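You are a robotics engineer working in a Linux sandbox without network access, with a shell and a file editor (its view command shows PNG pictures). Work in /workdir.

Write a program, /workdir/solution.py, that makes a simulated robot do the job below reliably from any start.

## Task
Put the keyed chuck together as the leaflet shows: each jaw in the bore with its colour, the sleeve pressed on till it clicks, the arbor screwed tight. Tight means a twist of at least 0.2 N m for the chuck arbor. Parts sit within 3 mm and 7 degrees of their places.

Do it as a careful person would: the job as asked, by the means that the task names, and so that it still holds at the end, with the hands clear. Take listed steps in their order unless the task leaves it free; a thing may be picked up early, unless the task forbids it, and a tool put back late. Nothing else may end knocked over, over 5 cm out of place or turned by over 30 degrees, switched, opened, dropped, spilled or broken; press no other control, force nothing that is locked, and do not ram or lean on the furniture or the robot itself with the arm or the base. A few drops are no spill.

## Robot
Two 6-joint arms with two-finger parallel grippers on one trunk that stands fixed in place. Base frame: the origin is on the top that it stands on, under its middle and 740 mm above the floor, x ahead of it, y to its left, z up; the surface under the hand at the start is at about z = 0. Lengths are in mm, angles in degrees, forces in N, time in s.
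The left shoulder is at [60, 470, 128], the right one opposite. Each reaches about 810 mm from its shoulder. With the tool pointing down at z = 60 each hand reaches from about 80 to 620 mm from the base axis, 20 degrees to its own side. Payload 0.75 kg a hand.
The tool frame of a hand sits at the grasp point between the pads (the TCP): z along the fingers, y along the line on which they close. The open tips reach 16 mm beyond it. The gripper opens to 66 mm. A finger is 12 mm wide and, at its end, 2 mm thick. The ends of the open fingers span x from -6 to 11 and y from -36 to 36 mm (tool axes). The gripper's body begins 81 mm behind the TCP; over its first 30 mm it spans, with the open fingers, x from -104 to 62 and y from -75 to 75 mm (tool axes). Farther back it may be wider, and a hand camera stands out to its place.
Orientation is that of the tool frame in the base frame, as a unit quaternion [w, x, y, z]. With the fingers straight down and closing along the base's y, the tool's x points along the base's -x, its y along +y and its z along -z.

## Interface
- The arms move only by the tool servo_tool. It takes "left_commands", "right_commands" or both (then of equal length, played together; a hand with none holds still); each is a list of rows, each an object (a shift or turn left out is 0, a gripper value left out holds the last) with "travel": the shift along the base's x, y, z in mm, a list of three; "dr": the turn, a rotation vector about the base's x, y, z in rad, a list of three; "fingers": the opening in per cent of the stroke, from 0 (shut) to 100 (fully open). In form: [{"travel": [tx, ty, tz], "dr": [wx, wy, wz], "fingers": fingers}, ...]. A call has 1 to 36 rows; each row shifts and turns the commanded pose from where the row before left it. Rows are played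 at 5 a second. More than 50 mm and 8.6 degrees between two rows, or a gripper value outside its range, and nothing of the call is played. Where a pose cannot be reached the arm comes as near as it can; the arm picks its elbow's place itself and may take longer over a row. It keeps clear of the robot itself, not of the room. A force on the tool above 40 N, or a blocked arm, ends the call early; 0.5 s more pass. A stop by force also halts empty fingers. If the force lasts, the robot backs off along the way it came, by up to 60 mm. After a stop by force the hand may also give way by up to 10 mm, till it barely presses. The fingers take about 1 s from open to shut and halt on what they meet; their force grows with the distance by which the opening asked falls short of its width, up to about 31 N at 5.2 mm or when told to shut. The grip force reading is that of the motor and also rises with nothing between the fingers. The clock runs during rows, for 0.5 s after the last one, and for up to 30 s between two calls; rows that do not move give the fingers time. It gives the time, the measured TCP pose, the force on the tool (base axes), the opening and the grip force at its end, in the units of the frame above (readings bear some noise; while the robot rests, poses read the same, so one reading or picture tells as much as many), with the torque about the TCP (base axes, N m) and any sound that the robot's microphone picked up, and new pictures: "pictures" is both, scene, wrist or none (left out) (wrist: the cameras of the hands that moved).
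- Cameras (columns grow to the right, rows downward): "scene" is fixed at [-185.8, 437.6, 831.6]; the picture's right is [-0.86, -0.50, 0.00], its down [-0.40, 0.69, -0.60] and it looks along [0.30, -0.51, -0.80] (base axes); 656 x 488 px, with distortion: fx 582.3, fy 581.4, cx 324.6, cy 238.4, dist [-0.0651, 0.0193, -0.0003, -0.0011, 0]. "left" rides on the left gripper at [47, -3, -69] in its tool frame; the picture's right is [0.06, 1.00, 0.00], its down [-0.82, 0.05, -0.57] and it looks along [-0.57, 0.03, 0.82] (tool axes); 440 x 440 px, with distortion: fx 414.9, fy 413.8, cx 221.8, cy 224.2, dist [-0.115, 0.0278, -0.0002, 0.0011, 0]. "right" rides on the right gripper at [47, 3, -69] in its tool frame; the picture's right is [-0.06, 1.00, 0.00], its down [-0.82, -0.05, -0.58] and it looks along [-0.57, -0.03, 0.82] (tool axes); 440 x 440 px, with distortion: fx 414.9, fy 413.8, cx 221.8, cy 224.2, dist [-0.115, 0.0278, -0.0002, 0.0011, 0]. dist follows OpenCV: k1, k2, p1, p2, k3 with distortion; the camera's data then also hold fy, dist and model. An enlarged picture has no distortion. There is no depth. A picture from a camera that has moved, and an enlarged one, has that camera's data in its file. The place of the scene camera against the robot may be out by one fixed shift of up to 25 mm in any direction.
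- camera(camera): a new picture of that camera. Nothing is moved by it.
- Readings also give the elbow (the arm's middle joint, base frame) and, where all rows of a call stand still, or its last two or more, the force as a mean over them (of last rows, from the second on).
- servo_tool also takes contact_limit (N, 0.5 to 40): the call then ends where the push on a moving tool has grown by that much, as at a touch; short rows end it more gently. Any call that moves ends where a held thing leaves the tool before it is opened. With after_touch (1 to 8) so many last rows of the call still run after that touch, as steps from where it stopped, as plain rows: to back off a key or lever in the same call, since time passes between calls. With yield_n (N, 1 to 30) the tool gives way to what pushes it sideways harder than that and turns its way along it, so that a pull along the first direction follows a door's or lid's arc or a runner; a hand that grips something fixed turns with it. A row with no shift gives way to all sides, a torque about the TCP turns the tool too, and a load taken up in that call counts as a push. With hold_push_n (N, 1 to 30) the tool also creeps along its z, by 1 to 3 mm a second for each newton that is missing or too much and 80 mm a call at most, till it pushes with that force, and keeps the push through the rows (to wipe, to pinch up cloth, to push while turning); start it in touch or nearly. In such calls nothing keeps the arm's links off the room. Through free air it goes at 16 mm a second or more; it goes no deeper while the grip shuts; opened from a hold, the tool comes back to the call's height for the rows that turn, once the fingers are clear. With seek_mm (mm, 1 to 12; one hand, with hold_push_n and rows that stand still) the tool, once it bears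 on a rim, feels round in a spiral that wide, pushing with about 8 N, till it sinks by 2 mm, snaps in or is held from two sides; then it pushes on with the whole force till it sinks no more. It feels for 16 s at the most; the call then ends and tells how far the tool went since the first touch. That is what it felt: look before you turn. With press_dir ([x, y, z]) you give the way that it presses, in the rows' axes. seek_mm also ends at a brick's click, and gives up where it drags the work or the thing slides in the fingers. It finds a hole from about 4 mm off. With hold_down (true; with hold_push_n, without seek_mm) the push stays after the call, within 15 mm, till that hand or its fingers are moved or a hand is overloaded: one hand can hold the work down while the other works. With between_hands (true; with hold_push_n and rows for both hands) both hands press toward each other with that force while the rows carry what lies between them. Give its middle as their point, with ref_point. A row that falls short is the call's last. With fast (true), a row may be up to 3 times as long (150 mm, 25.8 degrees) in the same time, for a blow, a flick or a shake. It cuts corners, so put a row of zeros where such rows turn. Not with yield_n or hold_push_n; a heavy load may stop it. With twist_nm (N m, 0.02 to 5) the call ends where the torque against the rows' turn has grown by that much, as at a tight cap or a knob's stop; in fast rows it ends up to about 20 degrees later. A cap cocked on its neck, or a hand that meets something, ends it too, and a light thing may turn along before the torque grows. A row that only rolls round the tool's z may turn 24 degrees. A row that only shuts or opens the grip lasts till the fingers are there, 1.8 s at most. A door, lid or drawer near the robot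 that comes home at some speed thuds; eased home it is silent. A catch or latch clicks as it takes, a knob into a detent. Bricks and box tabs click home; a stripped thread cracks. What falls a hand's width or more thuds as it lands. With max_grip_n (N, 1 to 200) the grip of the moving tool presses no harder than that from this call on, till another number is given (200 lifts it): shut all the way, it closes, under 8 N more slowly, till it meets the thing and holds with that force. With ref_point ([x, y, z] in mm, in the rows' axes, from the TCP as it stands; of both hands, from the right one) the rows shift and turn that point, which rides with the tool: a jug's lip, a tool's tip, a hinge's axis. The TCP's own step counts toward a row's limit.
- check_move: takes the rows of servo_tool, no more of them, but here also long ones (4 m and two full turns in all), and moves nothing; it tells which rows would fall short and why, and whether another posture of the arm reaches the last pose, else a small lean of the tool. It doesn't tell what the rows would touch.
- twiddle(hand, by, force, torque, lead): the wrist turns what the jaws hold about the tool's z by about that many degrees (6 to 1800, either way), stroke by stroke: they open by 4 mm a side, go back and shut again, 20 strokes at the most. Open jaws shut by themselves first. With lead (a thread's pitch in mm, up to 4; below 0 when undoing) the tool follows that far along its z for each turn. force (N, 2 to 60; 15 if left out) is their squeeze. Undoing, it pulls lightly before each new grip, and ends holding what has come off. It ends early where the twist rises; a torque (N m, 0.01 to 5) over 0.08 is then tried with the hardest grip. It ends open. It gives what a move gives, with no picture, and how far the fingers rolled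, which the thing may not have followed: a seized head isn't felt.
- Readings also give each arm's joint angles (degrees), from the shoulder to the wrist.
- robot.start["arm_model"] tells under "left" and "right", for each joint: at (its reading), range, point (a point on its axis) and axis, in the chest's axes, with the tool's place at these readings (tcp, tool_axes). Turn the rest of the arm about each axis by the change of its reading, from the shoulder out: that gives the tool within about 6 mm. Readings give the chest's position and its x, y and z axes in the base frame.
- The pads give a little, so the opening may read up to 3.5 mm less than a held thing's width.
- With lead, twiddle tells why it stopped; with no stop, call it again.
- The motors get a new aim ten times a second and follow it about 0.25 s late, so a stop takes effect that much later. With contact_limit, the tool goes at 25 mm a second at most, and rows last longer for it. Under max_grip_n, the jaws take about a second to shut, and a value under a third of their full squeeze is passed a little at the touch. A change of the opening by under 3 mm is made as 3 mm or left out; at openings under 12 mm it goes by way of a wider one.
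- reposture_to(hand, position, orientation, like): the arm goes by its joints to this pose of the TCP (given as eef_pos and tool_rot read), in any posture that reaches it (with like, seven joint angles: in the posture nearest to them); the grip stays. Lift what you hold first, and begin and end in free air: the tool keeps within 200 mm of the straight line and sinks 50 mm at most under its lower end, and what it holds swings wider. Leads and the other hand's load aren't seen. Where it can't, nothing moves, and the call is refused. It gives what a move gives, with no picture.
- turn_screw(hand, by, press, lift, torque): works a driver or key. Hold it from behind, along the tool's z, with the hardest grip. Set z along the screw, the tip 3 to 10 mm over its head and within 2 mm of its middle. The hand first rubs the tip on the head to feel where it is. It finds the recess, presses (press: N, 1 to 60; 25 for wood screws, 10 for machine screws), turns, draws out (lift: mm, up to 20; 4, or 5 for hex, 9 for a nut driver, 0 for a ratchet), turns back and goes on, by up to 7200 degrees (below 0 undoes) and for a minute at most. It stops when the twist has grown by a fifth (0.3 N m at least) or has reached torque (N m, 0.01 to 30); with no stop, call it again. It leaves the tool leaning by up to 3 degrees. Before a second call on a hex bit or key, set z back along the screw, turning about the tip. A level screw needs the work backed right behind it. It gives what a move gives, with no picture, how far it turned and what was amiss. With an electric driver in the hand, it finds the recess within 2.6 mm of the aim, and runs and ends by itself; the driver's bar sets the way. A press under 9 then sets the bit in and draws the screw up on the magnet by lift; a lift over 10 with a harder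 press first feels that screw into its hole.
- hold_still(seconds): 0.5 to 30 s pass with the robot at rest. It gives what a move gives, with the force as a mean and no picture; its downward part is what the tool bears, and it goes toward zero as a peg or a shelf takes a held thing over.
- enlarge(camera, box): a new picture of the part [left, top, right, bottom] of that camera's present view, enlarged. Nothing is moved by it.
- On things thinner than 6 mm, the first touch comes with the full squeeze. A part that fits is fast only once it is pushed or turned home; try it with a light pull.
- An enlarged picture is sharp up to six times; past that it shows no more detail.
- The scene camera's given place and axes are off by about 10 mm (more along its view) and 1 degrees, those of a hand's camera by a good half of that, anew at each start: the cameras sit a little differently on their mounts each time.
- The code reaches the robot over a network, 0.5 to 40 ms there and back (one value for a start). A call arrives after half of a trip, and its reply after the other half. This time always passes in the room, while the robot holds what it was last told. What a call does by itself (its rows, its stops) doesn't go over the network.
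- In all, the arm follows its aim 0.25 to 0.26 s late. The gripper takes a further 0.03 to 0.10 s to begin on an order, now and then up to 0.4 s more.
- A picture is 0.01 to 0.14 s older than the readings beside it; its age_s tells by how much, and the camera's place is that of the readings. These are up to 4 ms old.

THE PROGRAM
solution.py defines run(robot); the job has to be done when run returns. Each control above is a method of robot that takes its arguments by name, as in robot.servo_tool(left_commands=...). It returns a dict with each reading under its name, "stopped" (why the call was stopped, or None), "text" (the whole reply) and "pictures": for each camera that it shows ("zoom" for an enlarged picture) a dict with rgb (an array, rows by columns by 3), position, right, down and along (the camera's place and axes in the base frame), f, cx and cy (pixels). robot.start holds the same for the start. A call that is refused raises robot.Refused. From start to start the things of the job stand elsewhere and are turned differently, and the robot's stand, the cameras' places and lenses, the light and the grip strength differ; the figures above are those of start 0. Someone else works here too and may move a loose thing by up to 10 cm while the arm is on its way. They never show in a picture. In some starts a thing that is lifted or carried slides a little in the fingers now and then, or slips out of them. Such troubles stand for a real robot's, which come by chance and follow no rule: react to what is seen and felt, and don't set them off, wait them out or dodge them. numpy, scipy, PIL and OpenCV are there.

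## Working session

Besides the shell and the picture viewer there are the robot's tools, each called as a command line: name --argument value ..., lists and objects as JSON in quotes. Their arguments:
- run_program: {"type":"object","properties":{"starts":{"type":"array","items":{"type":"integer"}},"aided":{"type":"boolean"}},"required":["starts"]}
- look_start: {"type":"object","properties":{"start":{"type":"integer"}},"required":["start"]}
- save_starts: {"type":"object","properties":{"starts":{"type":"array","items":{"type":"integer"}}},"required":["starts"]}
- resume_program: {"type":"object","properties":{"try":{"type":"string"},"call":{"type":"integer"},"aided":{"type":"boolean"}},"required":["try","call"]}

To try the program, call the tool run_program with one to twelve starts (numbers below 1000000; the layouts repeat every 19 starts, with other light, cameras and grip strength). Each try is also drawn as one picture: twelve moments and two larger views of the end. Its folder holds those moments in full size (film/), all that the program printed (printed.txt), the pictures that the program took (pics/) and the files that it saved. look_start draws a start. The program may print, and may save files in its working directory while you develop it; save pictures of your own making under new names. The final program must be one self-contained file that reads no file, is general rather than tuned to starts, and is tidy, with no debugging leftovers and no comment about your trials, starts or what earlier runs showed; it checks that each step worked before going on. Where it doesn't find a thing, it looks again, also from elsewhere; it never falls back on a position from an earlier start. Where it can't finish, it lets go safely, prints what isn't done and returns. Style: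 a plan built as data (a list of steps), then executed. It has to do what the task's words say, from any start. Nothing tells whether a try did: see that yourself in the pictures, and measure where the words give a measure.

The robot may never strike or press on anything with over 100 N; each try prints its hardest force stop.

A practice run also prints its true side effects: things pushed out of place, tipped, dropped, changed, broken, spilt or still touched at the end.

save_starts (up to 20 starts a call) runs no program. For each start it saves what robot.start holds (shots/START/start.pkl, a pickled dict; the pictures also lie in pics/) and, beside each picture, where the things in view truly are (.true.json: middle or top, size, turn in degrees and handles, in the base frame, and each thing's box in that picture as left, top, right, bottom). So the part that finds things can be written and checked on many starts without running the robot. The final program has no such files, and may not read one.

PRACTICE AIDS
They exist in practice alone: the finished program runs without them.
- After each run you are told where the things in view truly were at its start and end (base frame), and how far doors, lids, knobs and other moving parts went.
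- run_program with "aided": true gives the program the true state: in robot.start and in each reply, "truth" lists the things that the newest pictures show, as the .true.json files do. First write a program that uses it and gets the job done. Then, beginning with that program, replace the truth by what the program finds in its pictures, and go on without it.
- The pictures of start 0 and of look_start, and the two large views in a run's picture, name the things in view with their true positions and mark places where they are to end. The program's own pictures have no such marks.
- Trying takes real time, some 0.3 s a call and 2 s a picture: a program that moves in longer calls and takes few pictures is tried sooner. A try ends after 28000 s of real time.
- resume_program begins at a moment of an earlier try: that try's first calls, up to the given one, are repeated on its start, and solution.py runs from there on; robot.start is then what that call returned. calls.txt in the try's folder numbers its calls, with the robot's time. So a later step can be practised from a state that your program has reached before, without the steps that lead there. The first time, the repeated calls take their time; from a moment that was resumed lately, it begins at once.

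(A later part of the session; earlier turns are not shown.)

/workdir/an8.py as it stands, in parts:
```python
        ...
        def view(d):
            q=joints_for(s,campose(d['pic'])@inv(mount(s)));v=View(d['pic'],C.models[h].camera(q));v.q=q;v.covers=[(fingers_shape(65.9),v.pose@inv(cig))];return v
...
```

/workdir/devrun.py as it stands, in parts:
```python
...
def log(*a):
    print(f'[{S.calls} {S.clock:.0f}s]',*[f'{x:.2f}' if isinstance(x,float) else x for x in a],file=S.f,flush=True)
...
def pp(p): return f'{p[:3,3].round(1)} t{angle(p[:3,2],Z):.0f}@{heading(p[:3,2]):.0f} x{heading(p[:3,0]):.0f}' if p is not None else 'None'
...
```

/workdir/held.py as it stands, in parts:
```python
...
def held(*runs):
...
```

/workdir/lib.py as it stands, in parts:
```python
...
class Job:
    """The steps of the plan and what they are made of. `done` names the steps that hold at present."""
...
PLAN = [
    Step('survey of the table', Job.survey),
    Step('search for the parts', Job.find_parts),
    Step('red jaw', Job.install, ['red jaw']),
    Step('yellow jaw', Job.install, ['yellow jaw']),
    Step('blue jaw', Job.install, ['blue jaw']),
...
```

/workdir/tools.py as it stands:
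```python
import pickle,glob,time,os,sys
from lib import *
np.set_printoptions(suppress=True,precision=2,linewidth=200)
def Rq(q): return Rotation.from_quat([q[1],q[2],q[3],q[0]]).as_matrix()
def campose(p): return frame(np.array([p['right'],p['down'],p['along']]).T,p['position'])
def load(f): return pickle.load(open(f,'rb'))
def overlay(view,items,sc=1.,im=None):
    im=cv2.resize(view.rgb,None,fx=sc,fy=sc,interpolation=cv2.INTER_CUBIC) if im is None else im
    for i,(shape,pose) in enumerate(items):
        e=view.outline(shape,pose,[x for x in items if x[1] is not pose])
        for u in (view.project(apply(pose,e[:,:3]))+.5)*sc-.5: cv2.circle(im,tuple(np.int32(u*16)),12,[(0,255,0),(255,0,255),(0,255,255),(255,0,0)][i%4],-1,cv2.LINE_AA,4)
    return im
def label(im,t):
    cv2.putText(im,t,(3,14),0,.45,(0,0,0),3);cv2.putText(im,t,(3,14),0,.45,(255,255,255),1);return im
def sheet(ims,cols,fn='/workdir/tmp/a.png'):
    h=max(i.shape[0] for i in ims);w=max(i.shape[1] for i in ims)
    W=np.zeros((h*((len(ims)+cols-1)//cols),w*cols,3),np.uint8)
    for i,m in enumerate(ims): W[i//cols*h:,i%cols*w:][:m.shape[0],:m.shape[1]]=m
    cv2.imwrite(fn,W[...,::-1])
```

View /workdir/tmp/m.png

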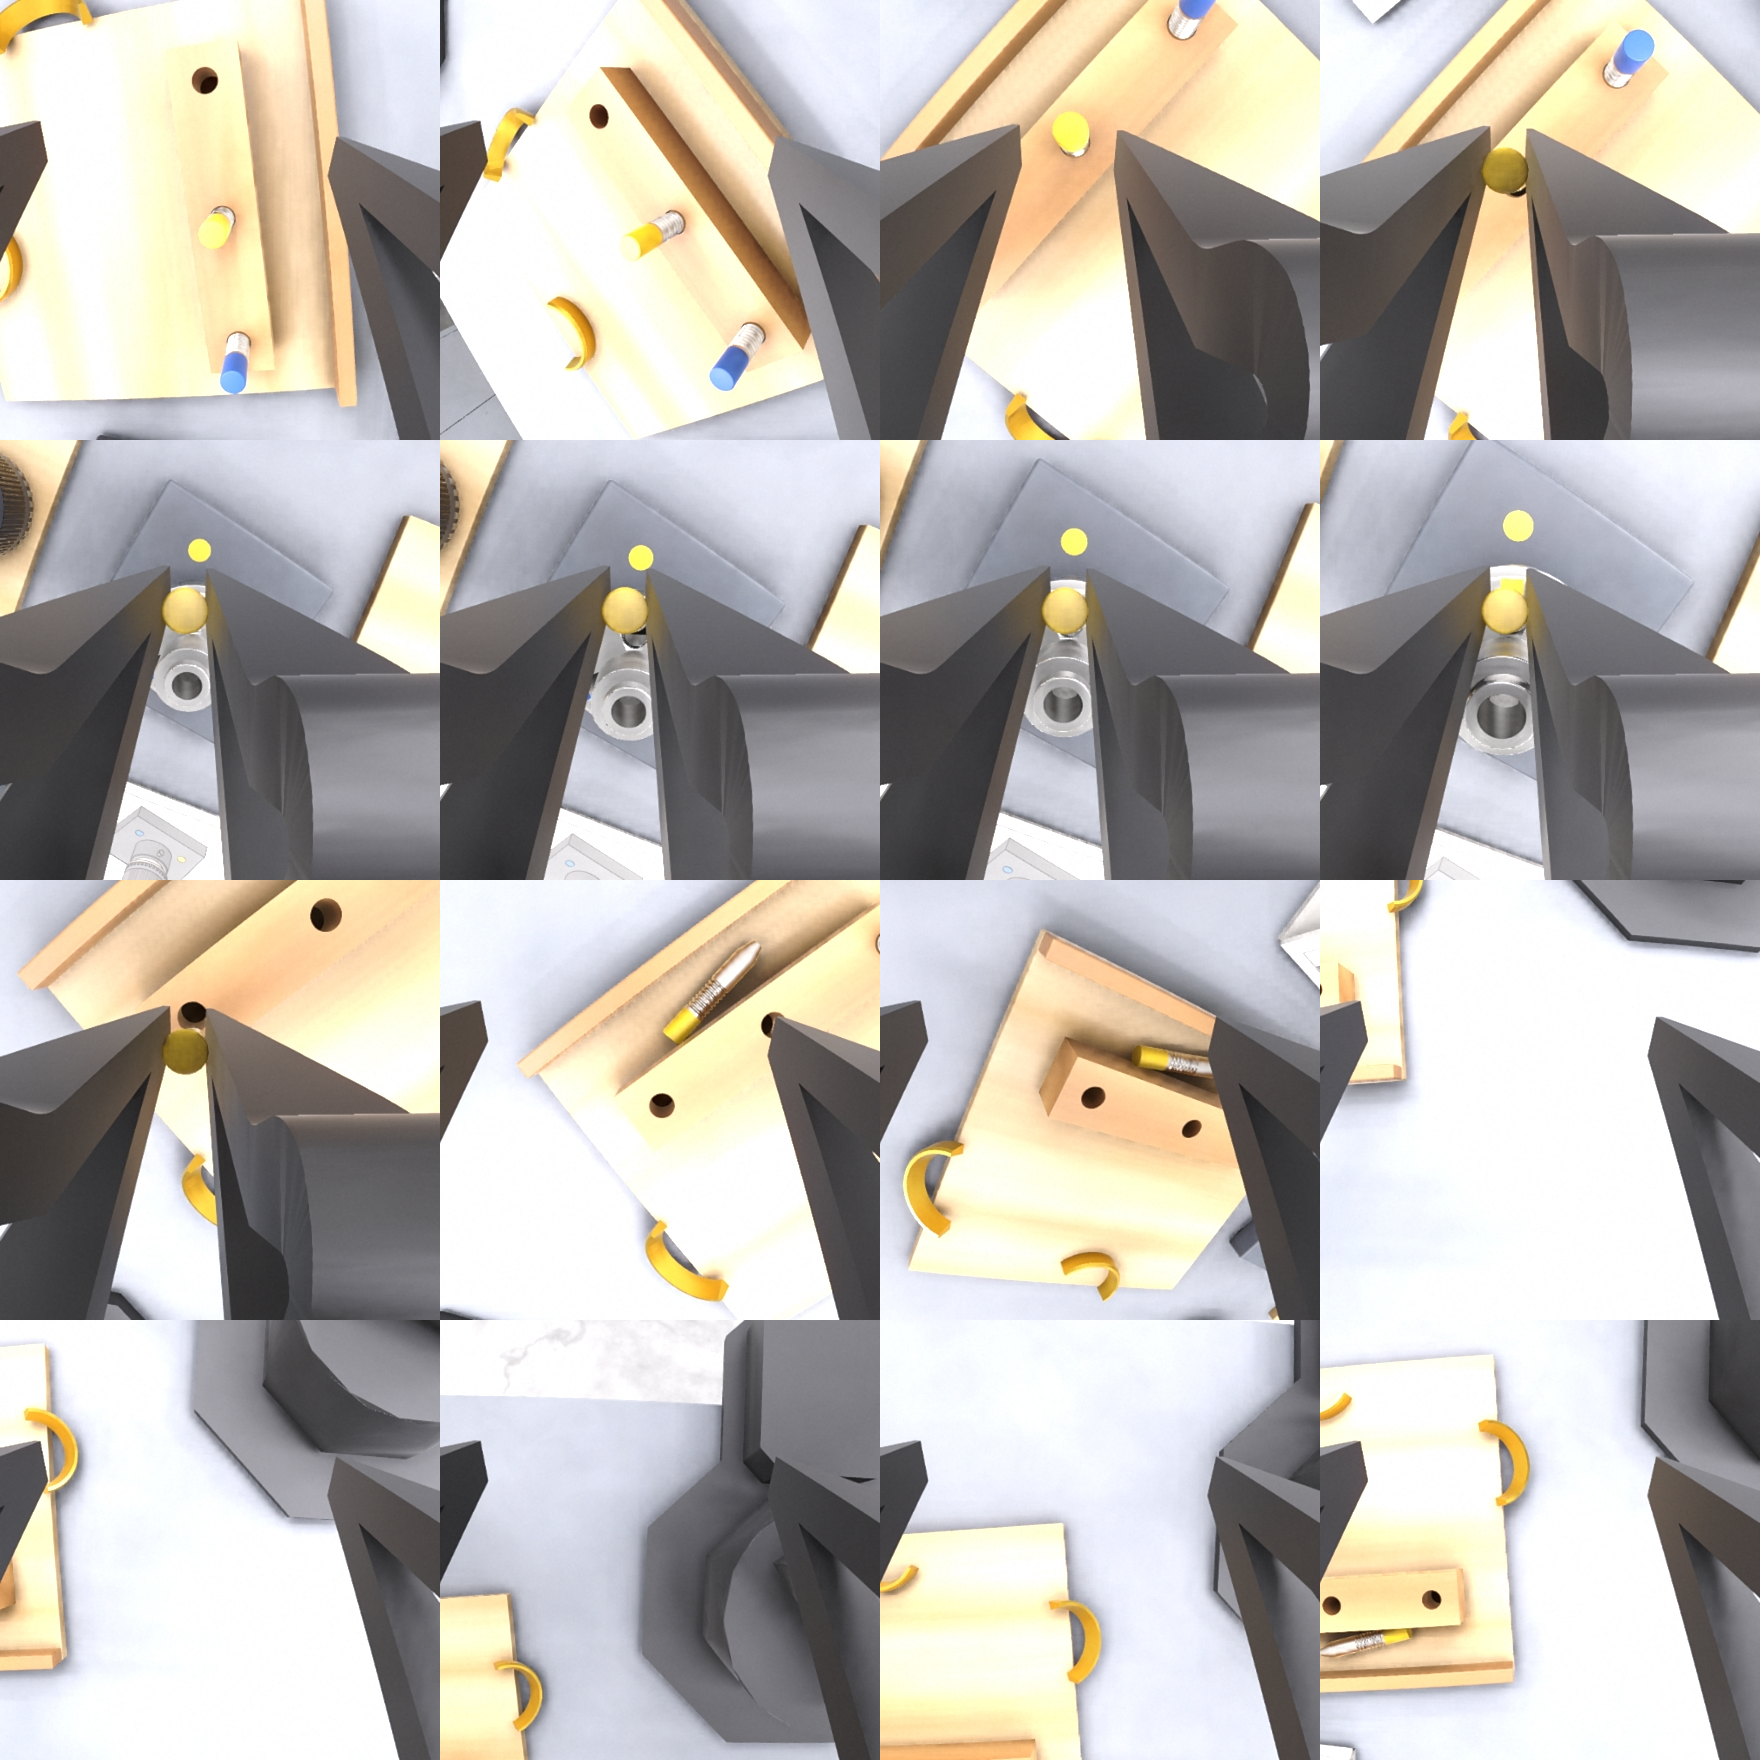

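```bash
cd /workdir && cat > solution.py <<'E'
import sys; sys.path.insert(0,'/workdir')
from devrun import *
import copy
@guard
def run(robot):
    del lib.PLAN[4:]
    lib.TRIES=2
    f=lib.Job.see_hold
    def g(job,hand,view):
        pickle.dump(dict(n=view.n,shape=hand.held.name,first=hand.first_hold,hold=hand.hold,clarity=hand.clarity,site=hand.grasp.site,grip=view.grip,pose=view.pose,body=job.world.body,fitted=[(p.name,p.on_body) for p in job.world.parts if p.on_body is not None]),open(f'hold{view.n:03d}.pkl','wb'))
        f(job,hand,view);log('   clarity',float(hand.clarity),pp(hand.hold))
    lib.Job.see_hold=g
    lib.run(robot)
E
sed -n 130,160p devrun.py
```

```text
        for k in('shape','grasps','way','force','spins','play','push','short'): setattr(old,k,getattr(new,k))
        for k,v in vars(new).items(): old.__dict__.setdefault(k,v)
    for h in job.hands.values(): h.read(S.robot.start)
    job.world.zones=lib.World().zones
    job.world.fixed['post']=lib.World().fixed['post']
    if not hasattr(job,'sounds'):
        job.sounds=['snap']*('click of the sleeve' in job.done)
        for h in job.hands.values(): h.sounds=job.sounds
    S.job=job
    return job
TN={'red jaw':'red chuck jaw','yellow jaw':'yellow chuck jaw','blue jaw':'blue chuck jaw','first nut half':'split nut half','second nut half':'split nut half','sleeve':'knurled sleeve','back ring':'back ring','arbor':'chuck arbor'}
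def seed(job,truth):
    "rough poses from the truth"
    for p in job.world.parts:
        t=tr(TN[p.name],truth)[-1 if 'second' in p.name else 0]
        b=tr('jaw board' if p.side=='left' else 'sleeve board',truth)[0];off=job.world.fixed[p.side+' board'][1][:2,3]-b['centre'][:2]
        R=turn(Z,t['yaw'])@turn(X,t['tilt'])
        p.pose=shift(np.r_[off,0]+t['centre'])@R@shift(-p.shape.middle)
def guard(f):
    def run(robot):
        try: f(begin(robot))
        except Exception:
            log(traceback.format_exc());print(traceback.format_exc()[-120:])
            if S.job: checkpoint(S.job,'fail')
        log('end real',time.time()-T0,'cpu',time.process_time())
    return run

def resume(path,robot):
    job=restore(path)
    lib.Job.__init__=lambda j,r:(j.__dict__.update(vars(job)),setattr(S,'job',j))[1]
    lib.run(robot)
```

run_program --starts '[1038,155]' --aided true

```text
start 1038: the program ran to its end; ended at 333 s after 146 calls; force stops 0; side effects: none; picture: runs/081_start1038/film.png
truly, at the start (base frame, mm): chuck body on its stand middle [188.0, 10.0, 50.0], turned -9.0 degrees; red chuck jaw middle [210.0, 253.0, 36.0], turned -83.0 degrees; yellow chuck jaw middle [217.0, 198.0, 36.0], turned -83.0 degrees; blue chuck jaw middle [223.0, 143.0, 36.0], turned -83.0 degrees; split nut half middle [98.0, 167.0, 14.0], turned -23.0 degrees; split nut half middle [131.0, 289.0, 11.0], turned 112.0 degrees; back ring middle [116.0, -224.0, 20.0], turned -92.0 degrees; knurled sleeve middle [175.0, -118.0, 28.0], turned 173.0 degrees; chuck arbor middle [216.0, -288.0, 14.0], turned -97.0 degrees; chuck leaflet middle [401.0, -13.0, 133.0], turned -92.0 degrees; jaw board middle [172.0, 193.0, 16.0], turned -83.0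 degrees; sleeve board middle [158.0, -178.0, 13.0], turned -92.0 degrees
truly, at the end (base frame, mm): chuck body on its stand middle [188.0, 10.0, 50.0], turned -9.0 degrees; red chuck jaw middle [190.0, 22.0, 56.0], turned 177.0 degrees; yellow chuck jaw middle [176.0, 5.0, 56.0], turned 14.0 degrees; blue chuck jaw middle [223.0, 143.0, 36.0], turned -83.0 degrees; split nut half middle [98.0, 167.0, 14.0], turned -23.0 degrees; split nut half middle [131.0, 289.0, 11.0], turned 112.0 degrees; back ring middle [116.0, -224.0, 20.0], turned -92.0 degrees; knurled sleeve middle [175.0, -118.0, 28.0], turned 173.0 degrees; chuck arbor middle [216.0, -288.0, 14.0], turned -97.0 degrees; jaw board middle [172.0, 193.0, 16.0], turned -83.0 degrees; sleeve board middle [158.0, -178.0, 13.0], turned -92.0 degrees
the chuck is assembled

start 155: the program ran to its end; ended at 310 s after 139 calls; force stops 0; side effects: none; picture: runs/081_start155/film.png
truly, at the start (base frame, mm): chuck body on its stand middle [129.0, 21.0, 50.0], turned 116.0 degrees; red chuck jaw middle [170.0, 286.0, 36.0], turned -106.0 degrees; yellow chuck jaw middle [154.0, 233.0, 36.0], turned -106.0 degrees; blue chuck jaw middle [139.0, 180.0, 36.0], turned -106.0 degrees; split nut half middle [38.0, 264.0, 14.0], turned -25.0 degrees; split nut half middle [99.0, 194.0, 14.0], turned -30.0 degrees; back ring middle [76.0, -243.0, 20.0], turned -102.0 degrees; knurled sleeve middle [69.0, -167.0, 28.0], turned 163.0 degrees; chuck arbor middle [74.0, -325.0, 12.0], turned -131.0 degrees; chuck leaflet middle [367.0, 51.0, 133.0], turned -95.0 degrees; sleeve board middle [126.0, -204.0, 13.0], turned -102.0 degrees; jaw board middle [111.0, 246.0, 16.0], turned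 -106.0 degrees
truly, at the end (base frame, mm): chuck body on its stand middle [129.0, 21.0, 50.0], turned 116.0 degrees; red chuck jaw middle [117.0, 16.0, 56.0], turned -131.0 degrees; yellow chuck jaw middle [139.0, 14.0, 56.0], turned -37.0 degrees; blue chuck jaw middle [139.0, 180.0, 36.0], turned -106.0 degrees; split nut half middle [38.0, 264.0, 14.0], turned -25.0 degrees; split nut half middle [99.0, 194.0, 14.0], turned -30.0 degrees; back ring middle [76.0, -243.0, 20.0], turned -102.0 degrees; knurled sleeve middle [69.0, -167.0, 28.0], turned 163.0 degrees; chuck arbor middle [74.0, -325.0, 12.0], turned -131.0 degrees; jaw board middle [111.0, 246.0, 16.0], turned -106.0 degrees; sleeve board middle [126.0, -204.0, 13.0], turned -102.0 degrees; chuck leaflet middle [367.0, 51.0, 133.0], turned -95.0 degrees
the chuck is assembled
```

```bash
cd /workdir && cp solution.py tmp/exp_hold.py; cp tmp/solution_v4.py solution.py; for s in 1038 155; do echo == $s; sed -n '/STEP red jaw/,$p' runs/081_start$s/out.txt | grep -v 'fit see_body.*sh0.[6-9]\|found\|check_board\|fit seated\|fit examine' | cut -c1-170 | grep -v "settle\|CHECKPOINT" | head -120; done
```

```text
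== 1038
[75 182s] STEP red jaw real157
[75 182s] install  cpu79
[75 182s] fetch red jaw cpu79
[75 182s] locate red jaw cpu79
[80 205s]    MOVE 0.7 left [210.2 251.8  67. ] lean0@-162 y106 w 9 rest None from [210.2 251.8   9. ] t0@-162 x-84
[80 205s] pick left red jaw   cpu84
[83 214s]    fit pick JAW v[36] sh0.77 p0.91 n104 d[-0.1 -0.1  0.1] r[-0.1  0.  -0. ]
[87 220s]    squeezed 8.10 32.50 [209.9 251.7  67. ] lean0@-153 y106 q [ 53.  -9. 133.   3.  56.  70.]
[89 222s]    fit fit_hold JAW v[37] sh0.71 p0.99 n107 d[-0.4  0.   0.3] r[ 0.2  0.7 -0. ]
[89 222s]    clarity 25.00 [ 0.7  0.2 57.7] t179@-162 x-80
[89 222s] lower left red jaw cpu85
[89 222s] draw_back left cpu85
[91 229s]    fit fit_hold JAW v[38] sh0.56 p0.99 n108 d[0.3 0.3 0.1] r[ 0.6 -0.8  0.1]
[91 229s]    clarity 19.61 [ 0.7  0.5 57.7] t179@-149 x-80
[93 232s]    fit fit_hold JAW v[39] sh0.54 p0.99 n109 d[0.3 0.4 0.1] r[ 0.8 -0.9  0.2]
[93 232s]    clarity 20.32 [ 0.8  0.6 57.7] t179@-150 x-80
[95 235s]    fit fit_hold JAW v[40] sh0.57 p0.99 n109 d[ 0.3  0.1 -0.2] r[ 0.7 -1.   0.2]
[95 235s]    clarity 21.68 [ 0.6  0.7 58.1] t179@-140 x-80
[99 242s]    slide_in True [-0.2 -0.6 -1.1] 0.4deg
[100 242s]    fit fit_hold JAW v[41] sh0.58 p0.99 n88 d[ 0.3  0.4 -0. ] r[ 1.1 -0.8  0.1]
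[100 242s]    clarity 18.58 [ 1.   0.5 57.8] t178@-158 x-80
[100 242s] let_go left cpu91
[102 246s] seated red jaw cpu91
[102 246s] inspect red jaw cpu91
[107 255s]    fit inspect JAW v[42, 43] sh0.86 p0.92 n151 d[-0.   0.8 -0.1] r[-1.3  0.9 -0. ]
[107 255s]    fit inspect JAW v[42, 43] sh0.86 p0.92 n151 d[-0.   0.8 -0.1] r[-1.3  0.9 -0. ]
[107 255s]    fit inspect JAW v[42, 43] sh0.86 p0.92 n152 d[-0.   0.2 -2.6] r[-1.3  1.  -0.1]
[107 255s]    fit inspect JAW v[42, 43] sh0.66 p0.76 n165 d[ 0.   0.7 -1.1] r[-1.8  0.4  0.1]
[107 255s]    fit inspect JAW v[42, 43] sh0.64 p0.61 n183 d[ 0.1  1.1 -0.2] r[-2.  -0.2  0.4]
[107 255s]    fit inspect JAW v[42, 43] sh0.46 p0.46 n211 d[0.3 1.4 1. ] r[1.  0.2 0.1]
[107 255s]    fit inspect JAW v[42, 43] sh0.54 p0.44 n218 d[ 0.2  1.2 -0.2] r[-0.8  0.3  0.3]
[107 255s]    fit inspect JAW v[42, 43] sh0.51 p0.42 n221 d[ 0.3  0.8 -2.3] r[0.2 0.1 0.1]
[107 255s]    fit inspect JAW v[42, 43] sh0.45 p0.37 n233 d[ 0.1  1.3 -0.4] r[-0.3 -0.7  0.1]
[107 255s]    fit inspect JAW v[42, 43] sh0.41 p0.31 n242 d[ 0.1  1.1 -0.3] r[ 2.1 -0.1 -0. ]
[107 255s]    fit inspect JAW v[42, 43] sh0.41 p0.32 n270 d[ 0.2  1.1 -0.4] r[ 0.1 -0.6  0.2]
[107 255s]    fit inspect JAW v[42, 43] sh0.33 p0.29 n272 d[0.1 0.6 0.7] r[ 3.2 -0.5 -0.1]
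[107 255s]    ASTRAY red jaw 0.78 1.61 [-0.5  6.  30. ] t15@87 x90 true [ 0.1 12.2 56. ] y-174 t16
[107 255s] STEP yellow jaw real207
[107 255s] install  cpu93
[107 255s] fetch yellow jaw cpu93
[107 255s] locate yellow jaw cpu93
[111 263s]    MOVE 6.0 left [215.9 194.6  66.9] lean30@-94 y-4 w 9 rest None from [216.1 197.4   9. ] t0@63 x-84
[111 263s] pick left yellow jaw   cpu97
[114 271s]    fit pick JAW v[46] sh0.75 p0.53 n102 d[-0.5 -0.2 -0.4] r[ 0.1 -1.1  0. ]
[117 277s]    squeezed 8.10 33.10 [214.4 194.2  66.3] lean30@-95 y-4 q [ 68.  17. 105.  -9.  85. -22.]
[119 279s]    fit fit_hold JAW v[47] sh0.81 p0.76 n82 d[-0.2 -0.8 -0.2] r[-0.7 -0.   0. ]
[119 279s]    clarity 9.68 [-27.3   0.1  51.1] t149@-0 x168
[119 279s] lower left yellow jaw cpu98
[119 279s] draw_back left cpu98
[121 286s]    fit fit_hold JAW v[48] sh0.73 p0.64 n81 d[1.1 0.2 0.1] r[ 0.2 -1.5 -0.2]
[121 286s]    NEWHOLD 7.15 7.61
[121 286s]    clarity 9.83 [-32.4   0.2  47.9] t142@-0 x167
[123 289s]    fit fit_hold JAW v[49] sh0.42 p0.64 n89 d[-0.4  0.3 -0.1] r[0.3 1.8 0.2]
[123 289s]    NEWHOLD 10.00 10.51
[123 289s]    clarity 14.06 [-40.3   0.8  41.8] t132@-1 x165
[123 289s] draw_back left cpu101
[125 293s]    fit fit_hold JAW v[50] sh0.30 p0.67 n97 d[-0.3  0.   0.2] r[ 0.5 -0.   0.1]
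[125 293s]    NEWHOLD 16.93 18.47
[125 293s]    clarity 10.73 [-25.7   0.6  50.3] t150@-1 x168
[128 298s]    fit fit_hold JAW v[51] sh0.78 p0.63 n80 d[ 0.1 -0.   0. ] r[ 0.2 -0.1  0. ]
[128 298s]    clarity 8.08 [-25.8   0.6  50.2] t150@-1 x168
[131 302s]    fit fit_hold JAW v[52] sh0.75 p0.55 n79 d[ 0.2 -0.  -0.2] r[ 0.1 -0.1  0. ]
[131 302s]    clarity 8.22 [-25.9   0.6  50.4] t150@-1 x168
[136 311s]    slide_in True [ 0.2 -0.1  0.1] 0.2deg
[137 311s]    fit fit_hold JAW v[53] sh0.82 p0.74 n80 d[-0.1 -0.4 -0.4] r[-0.4  0.8 -0.1]
[137 311s]    clarity 8.03 [-25.1   0.2  51. ] t151@-1 x168
[137 311s] let_go left cpu107
[139 316s] seated yellow jaw cpu107
[139 316s] inspect yellow jaw cpu107
[144 325s]    fit inspect JAW v[54, 55] sh0.80 p0.82 n93 d[-0.3 -0.5 -0.7] r[ 0.9 -0.9  0.1]
[144 325s]    fit inspect JAW v[54, 55] sh0.80 p0.82 n93 d[-0.3 -0.5 -0.7] r[ 0.9 -0.9  0.1]
[144 325s]    fit inspect JAW v[54, 55] sh0.79 p0.82 n95 d[ 0.3 -0.2 -3.3] r[ 0.8 -0.9  0.1]
[144 325s]    fit inspect JAW v[54, 55] sh0.57 p0.67 n119 d[-0.5  0.6 -1.1] r[-0.4 -1.7 -0.2]
[144 325s]    fit inspect JAW v[54, 55] sh0.55 p0.67 n125 d[-0.2  1.  -2.9] r[-0.6 -1.7 -0.2]
[144 325s]    fit inspect JAW v[54, 55] sh0.38 p0.44 n154 d[-0.6 -0.  -0.9] r[ 0.2 -1.5 -0. ]
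[144 325s]    fit inspect JAW v[54, 55] sh0.38 p0.25 n167 d[-0.6 -0.6 -0.5] r[ 1.5 -1.2  0.2]
[144 325s]    fit inspect JAW v[54, 55] sh0.36 p0.24 n177 d[-0.8 -0.  -0.6] r[ 0.6 -1.5  0. ]
[144 325s]    fit inspect JAW v[54, 55] sh0.38 p0.23 n191 d[-1.   0.6 -0.8] r[-0.2 -1.6 -0.1]
[144 325s]    fit inspect JAW v[54, 55] sh0.25 p0.16 n197 d[-0.7  0.7 -2. ] r[ 3.2 -0.4  0.9]
[144 325s]    fit inspect JAW v[54, 55] sh0.30 p0.20 n218 d[-1.1  0.  -0.6] r[ 0.1 -1.1  0. ]
[144 325s]    fit inspect JAW v[54, 55] sh0.27 p0.20 n225 d[-0.6 -0.8 -0.8] r[-0.6  0.3 -0.1]
[144 325s]    ASTRAY yellow jaw 0.95 1.27 [-5.  -3.  29.3] t15@-148 x-150 true [-11.1  -6.8  56. ] y23 t15
[146 333s] end real 264.42 cpu 108.57
== 155
[73 175s] STEP red jaw real133
[73 175s] install  cpu59
[73 175s] fetch red jaw cpu59
[73 175s] locate red jaw cpu59
[78 196s]    MOVE 7.2 left [175.8 291.   65.8] lean45@50 y140 w 9 rest None from [172.5 286.9   9. ] t0@-89 x0
[78 196s] pick left red jaw   cpu62
[81 204s]    fit pick JAW v[36] sh0.81 p0.92 n102 d[0.  1.2 0.3] r[-0.  -0.8 -0. ]
[85 210s]    squeezed 7.80 33.20 [176.2 292.4  66.5] lean45@51 y140 q [ 17.  -8. 147.  47.  69.  42.]
[87 212s]    fit fit_hold JAW v[37] sh0.67 p0.81 n107 d[ 0.5  0.9 -0.3] r[ 0.1 -0.2 -0. ]
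[87 212s]    clarity 19.16 [-37.3   0.2  44.1] t135@0 x-120
[87 212s] lower left red jaw cpu63
[87 212s] draw_back left cpu63
[89 217s]    fit fit_hold JAW v[38] sh0.73 p0.94 n107 d[ 0.8  0.3 -0.3] r[-0.8  0.1 -0.2]
[89 217s]    clarity 21.73 [-37.   -0.4  44.6] t135@1 x-120
[91 220s]    fit fit_hold JAW v[39] sh0.74 p0.90 n111 d[ 0.8  0.3 -0.1] r[-0.9 -0.  -0.2]
[91 220s]    clarity 20.63 [-37.   -0.4  44.4] t135@1 x-120
[93 224s]    fit fit_hold JAW v[40] sh0.72 p0.91 n111 d[ 0.7  0.3 -0.1] r[-0.9  0.1 -0.2]
[93 224s]    clarity 21.40 [-36.9  -0.4  44.5] t135@1 x-120
[97 231s]    slide_in True [-0.3 -0.2 -0.1] 0.3deg
[98 231s]    fit fit_hold JAW v[41] sh0.76 p0.79 n93 d[ 1.   0.5 -0. ] r[-0.5 -0.5 -0.2]
[98 231s]    clarity 18.80 [-37.3  -0.3  43.9] t135@1 x-120
[98 231s] let_go left cpu69
[100 235s] seated red jaw cpu69
[100 235s] inspect red jaw cpu69
[105 244s]    fit inspect JAW v[42, 43] sh0.81 p0.93 n108 d[ 0.2 -0.9 -0.5] r[ 0.  -2.4 -0.3]
[105 244s]    fit inspect JAW v[42, 43] sh0.81 p0.93 n108 d[ 0.2 -0.9 -0.5] r[ 0.  -2.4 -0.3]
[105 244s]    fit inspect JAW v[42, 43] sh0.81 p0.92 n109 d[ 0.8 -0.6 -3. ] r[-0.3 -2.3 -0.3]
[105 244s]    fit inspect JAW v[42, 43] sh0.45 p0.93 n125 d[ 0.4 -0.2 -3.1] r[ 1.  -1.2  0.1]
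[105 244s]    fit inspect JAW v[42, 43] sh0.38 p0.44 n156 d[-0.5 -0.3  0.3] r[ 3.  -2.1  0.4]
[105 244s]    fit inspect JAW v[42, 43] sh0.35 p0.37 n164 d[-0.1 -0.6 -1.5] r[ 0.9 -1.3  0.1]
[105 244s]    fit inspect JAW v[42, 43] sh0.38 p0.22 n180 d[-0.6 -0.8 -0.6] r[ 0.7 -0.6  0. ]
[105 244s]    fit inspect JAW v[42, 43] sh0.38 p0.22 n185 d[-0.1 -0.6 -2.6] r[-0.3 -0.9 -0.2]
[105 244s]    fit inspect JAW v[42, 43] sh0.23 p0.09 n201 d[-0.4 -0.8 -1.5] r[-0.3 -1.4 -0.2]
[105 244s]    fit inspect JAW v[42, 43] sh0.25 p0.10 n210 d[-0.3 -0.5 -2.1] r[-1.6 -1.  -0.5]
[105 244s]    fit inspect JAW v[42, 43] sh0.28 p0.07 n226 d[-0.3 -0.7 -2.3] r[ 2.3 -1.4  0.3]
[105 244s]    fit inspect JAW v[42, 43] sh0.25 p0.15 n245 d[-0.3 -0.9 -0.8] r[-1.4  0.5 -0.3]
[105 244s]    ASTRAY red jaw 1.02 2.38 [-1.4  5.2 29.7] t16@86 x90 true [ 0.8 13.  56. ] y113 t15
[105 244s] STEP yellow jaw real179
[105 244s] install  cpu71
[105 244s] fetch yellow jaw cpu71
[105 244s] locate yellow jaw cpu71
[109 252s]    MOVE 2.9 left [157.3 231.3  66.6] lean7@-67 y23 w 9 rest None from [155.8 234.8   9. ] t0@108 x-107
[109 252s] pick left yellow jaw   cpu75
[112 261s]    fit pick JAW v[46] sh0.81 p0.89 n105 d[0.  0.  0.6] r[ 0.6 -0.1 -0. ]
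[115 267s]    squeezed 8.10 33.10 [157.  231.7  67.9] lean8@-69 y23 q [ 67.  -4. 128.   2.  65.   3.]
[117 269s]    fit fit_hold JAW v[47] sh0.70 p0.96 n108 d[0.1 0.2 0.4] r[ 0.2 -0.5 -0. ]
[117 269s]    clarity 31.41 [-4.5  0.4 57.9] t172@-4 x-140
[117 269s] lower left yellow jaw cpu76
[117 269s] draw_back left cpu76
[119 274s]    fit fit_hold JAW v[48] sh0.81 p0.97 n108 d[0.  0.2 0.7] r[ 0.2 -0.4 -0.1]
[119 274s]    clarity 32.54 [-4.5  0.4 57.6] t172@-3 x-140
[121 276s]    fit fit_hold JAW v[49] sh0.80 p0.97 n108 d[-0.   0.2  0.9] r[ 0.2 -0.3 -0.1]
[121 276s]    clarity 31.19 [-4.4  0.3 57.5] t172@-2 x-140
[123 280s]    fit fit_hold JAW v[50] sh0.74 p0.97 n107 d[0.  0.2 0.7] r[ 0.1 -0.2 -0.1]
[123 280s]    clarity 28.24 [-4.5  0.3 57.6] t172@-1 x-140
[129 290s]    slide_in True [-0.2  0.3 -2. ] 0.3deg
[130 290s]    fit fit_hold JAW v[51] sh0.67 p0.94 n79 d[ 0.2 -0.2  0.4] r[-0.7 -0.6  0.1]
[130 290s]    clarity 20.32 [-5.2 -0.2 57.7] t172@3 x-139
[130 290s] let_go left cpu82
[132 295s] seated yellow jaw cpu82
[132 295s] inspect yellow jaw cpu82
[137 304s]    fit inspect JAW v[52, 53] sh0.78 p0.86 n149 d[ 1.  -0.8  0.1] r[-0.5  0.8  0.2]
[137 304s]    fit inspect JAW v[52, 53] sh0.78 p0.86 n149 d[ 1.  -0.8  0.1] r[-0.5  0.8  0.2]
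[137 304s]    fit inspect JAW v[52, 53] sh0.78 p0.86 n151 d[ 0.5 -0.4 -2.4] r[-0.4  0.8  0.2]
[137 304s]    fit inspect JAW v[52, 53] sh0.69 p0.89 n156 d[-0.1  0.  -4.2] r[-0.9  1.1  0.4]
[137 304s]    fit inspect JAW v[52, 53] sh0.42 p0.61 n178 d[ 0.7 -0.4 -0.2] r[-0.   0.7  0.2]
[137 304s]    fit inspect JAW v[52, 53] sh0.48 p0.40 n211 d[ 1.5 -1.1  1.8] r[-0.  0. -0.]
[137 304s]    fit inspect JAW v[52, 53] sh0.50 p0.39 n214 d[ 1.  -0.7 -0.6] r[0.1 0.1 0.1]
[137 304s]    fit inspect JAW v[52, 53] sh0.50 p0.38 n218 d[ 0.8 -0.4 -2.5] r[-0.8 -0.   0.2]
[137 304s]    fit inspect JAW v[52, 53] sh0.34 p0.22 n231 d[ 0.8 -0.5 -0.8] r[-0.8 -1.5 -0. ]
[137 304s]    fit inspect JAW v[52, 53] sh0.36 p0.15 n242 d[ 0.6 -0.3 -0.4] r[-0.3 -1.1 -0.1]
[137 304s]    fit inspect JAW v[52, 53] sh0.37 p0.13 n269 d[ 1.1 -0.6  1.1] r[-0.  -0.2 -0. ]
[137 304s]    fit inspect JAW v[52, 53] sh0.39 p0.13 n275 d[ 1.3 -0.6  0.2] r[-1.3 -0.4  0.2]
[137 304s]    ASTRAY yellow jaw 1.39 0.94 [-6.3 -3.1 30.4] t14@-147 x-150 true [-10.7  -5.9  56. ] y-153 t16
[139 310s] end real 225.67 cpu 83.06
```

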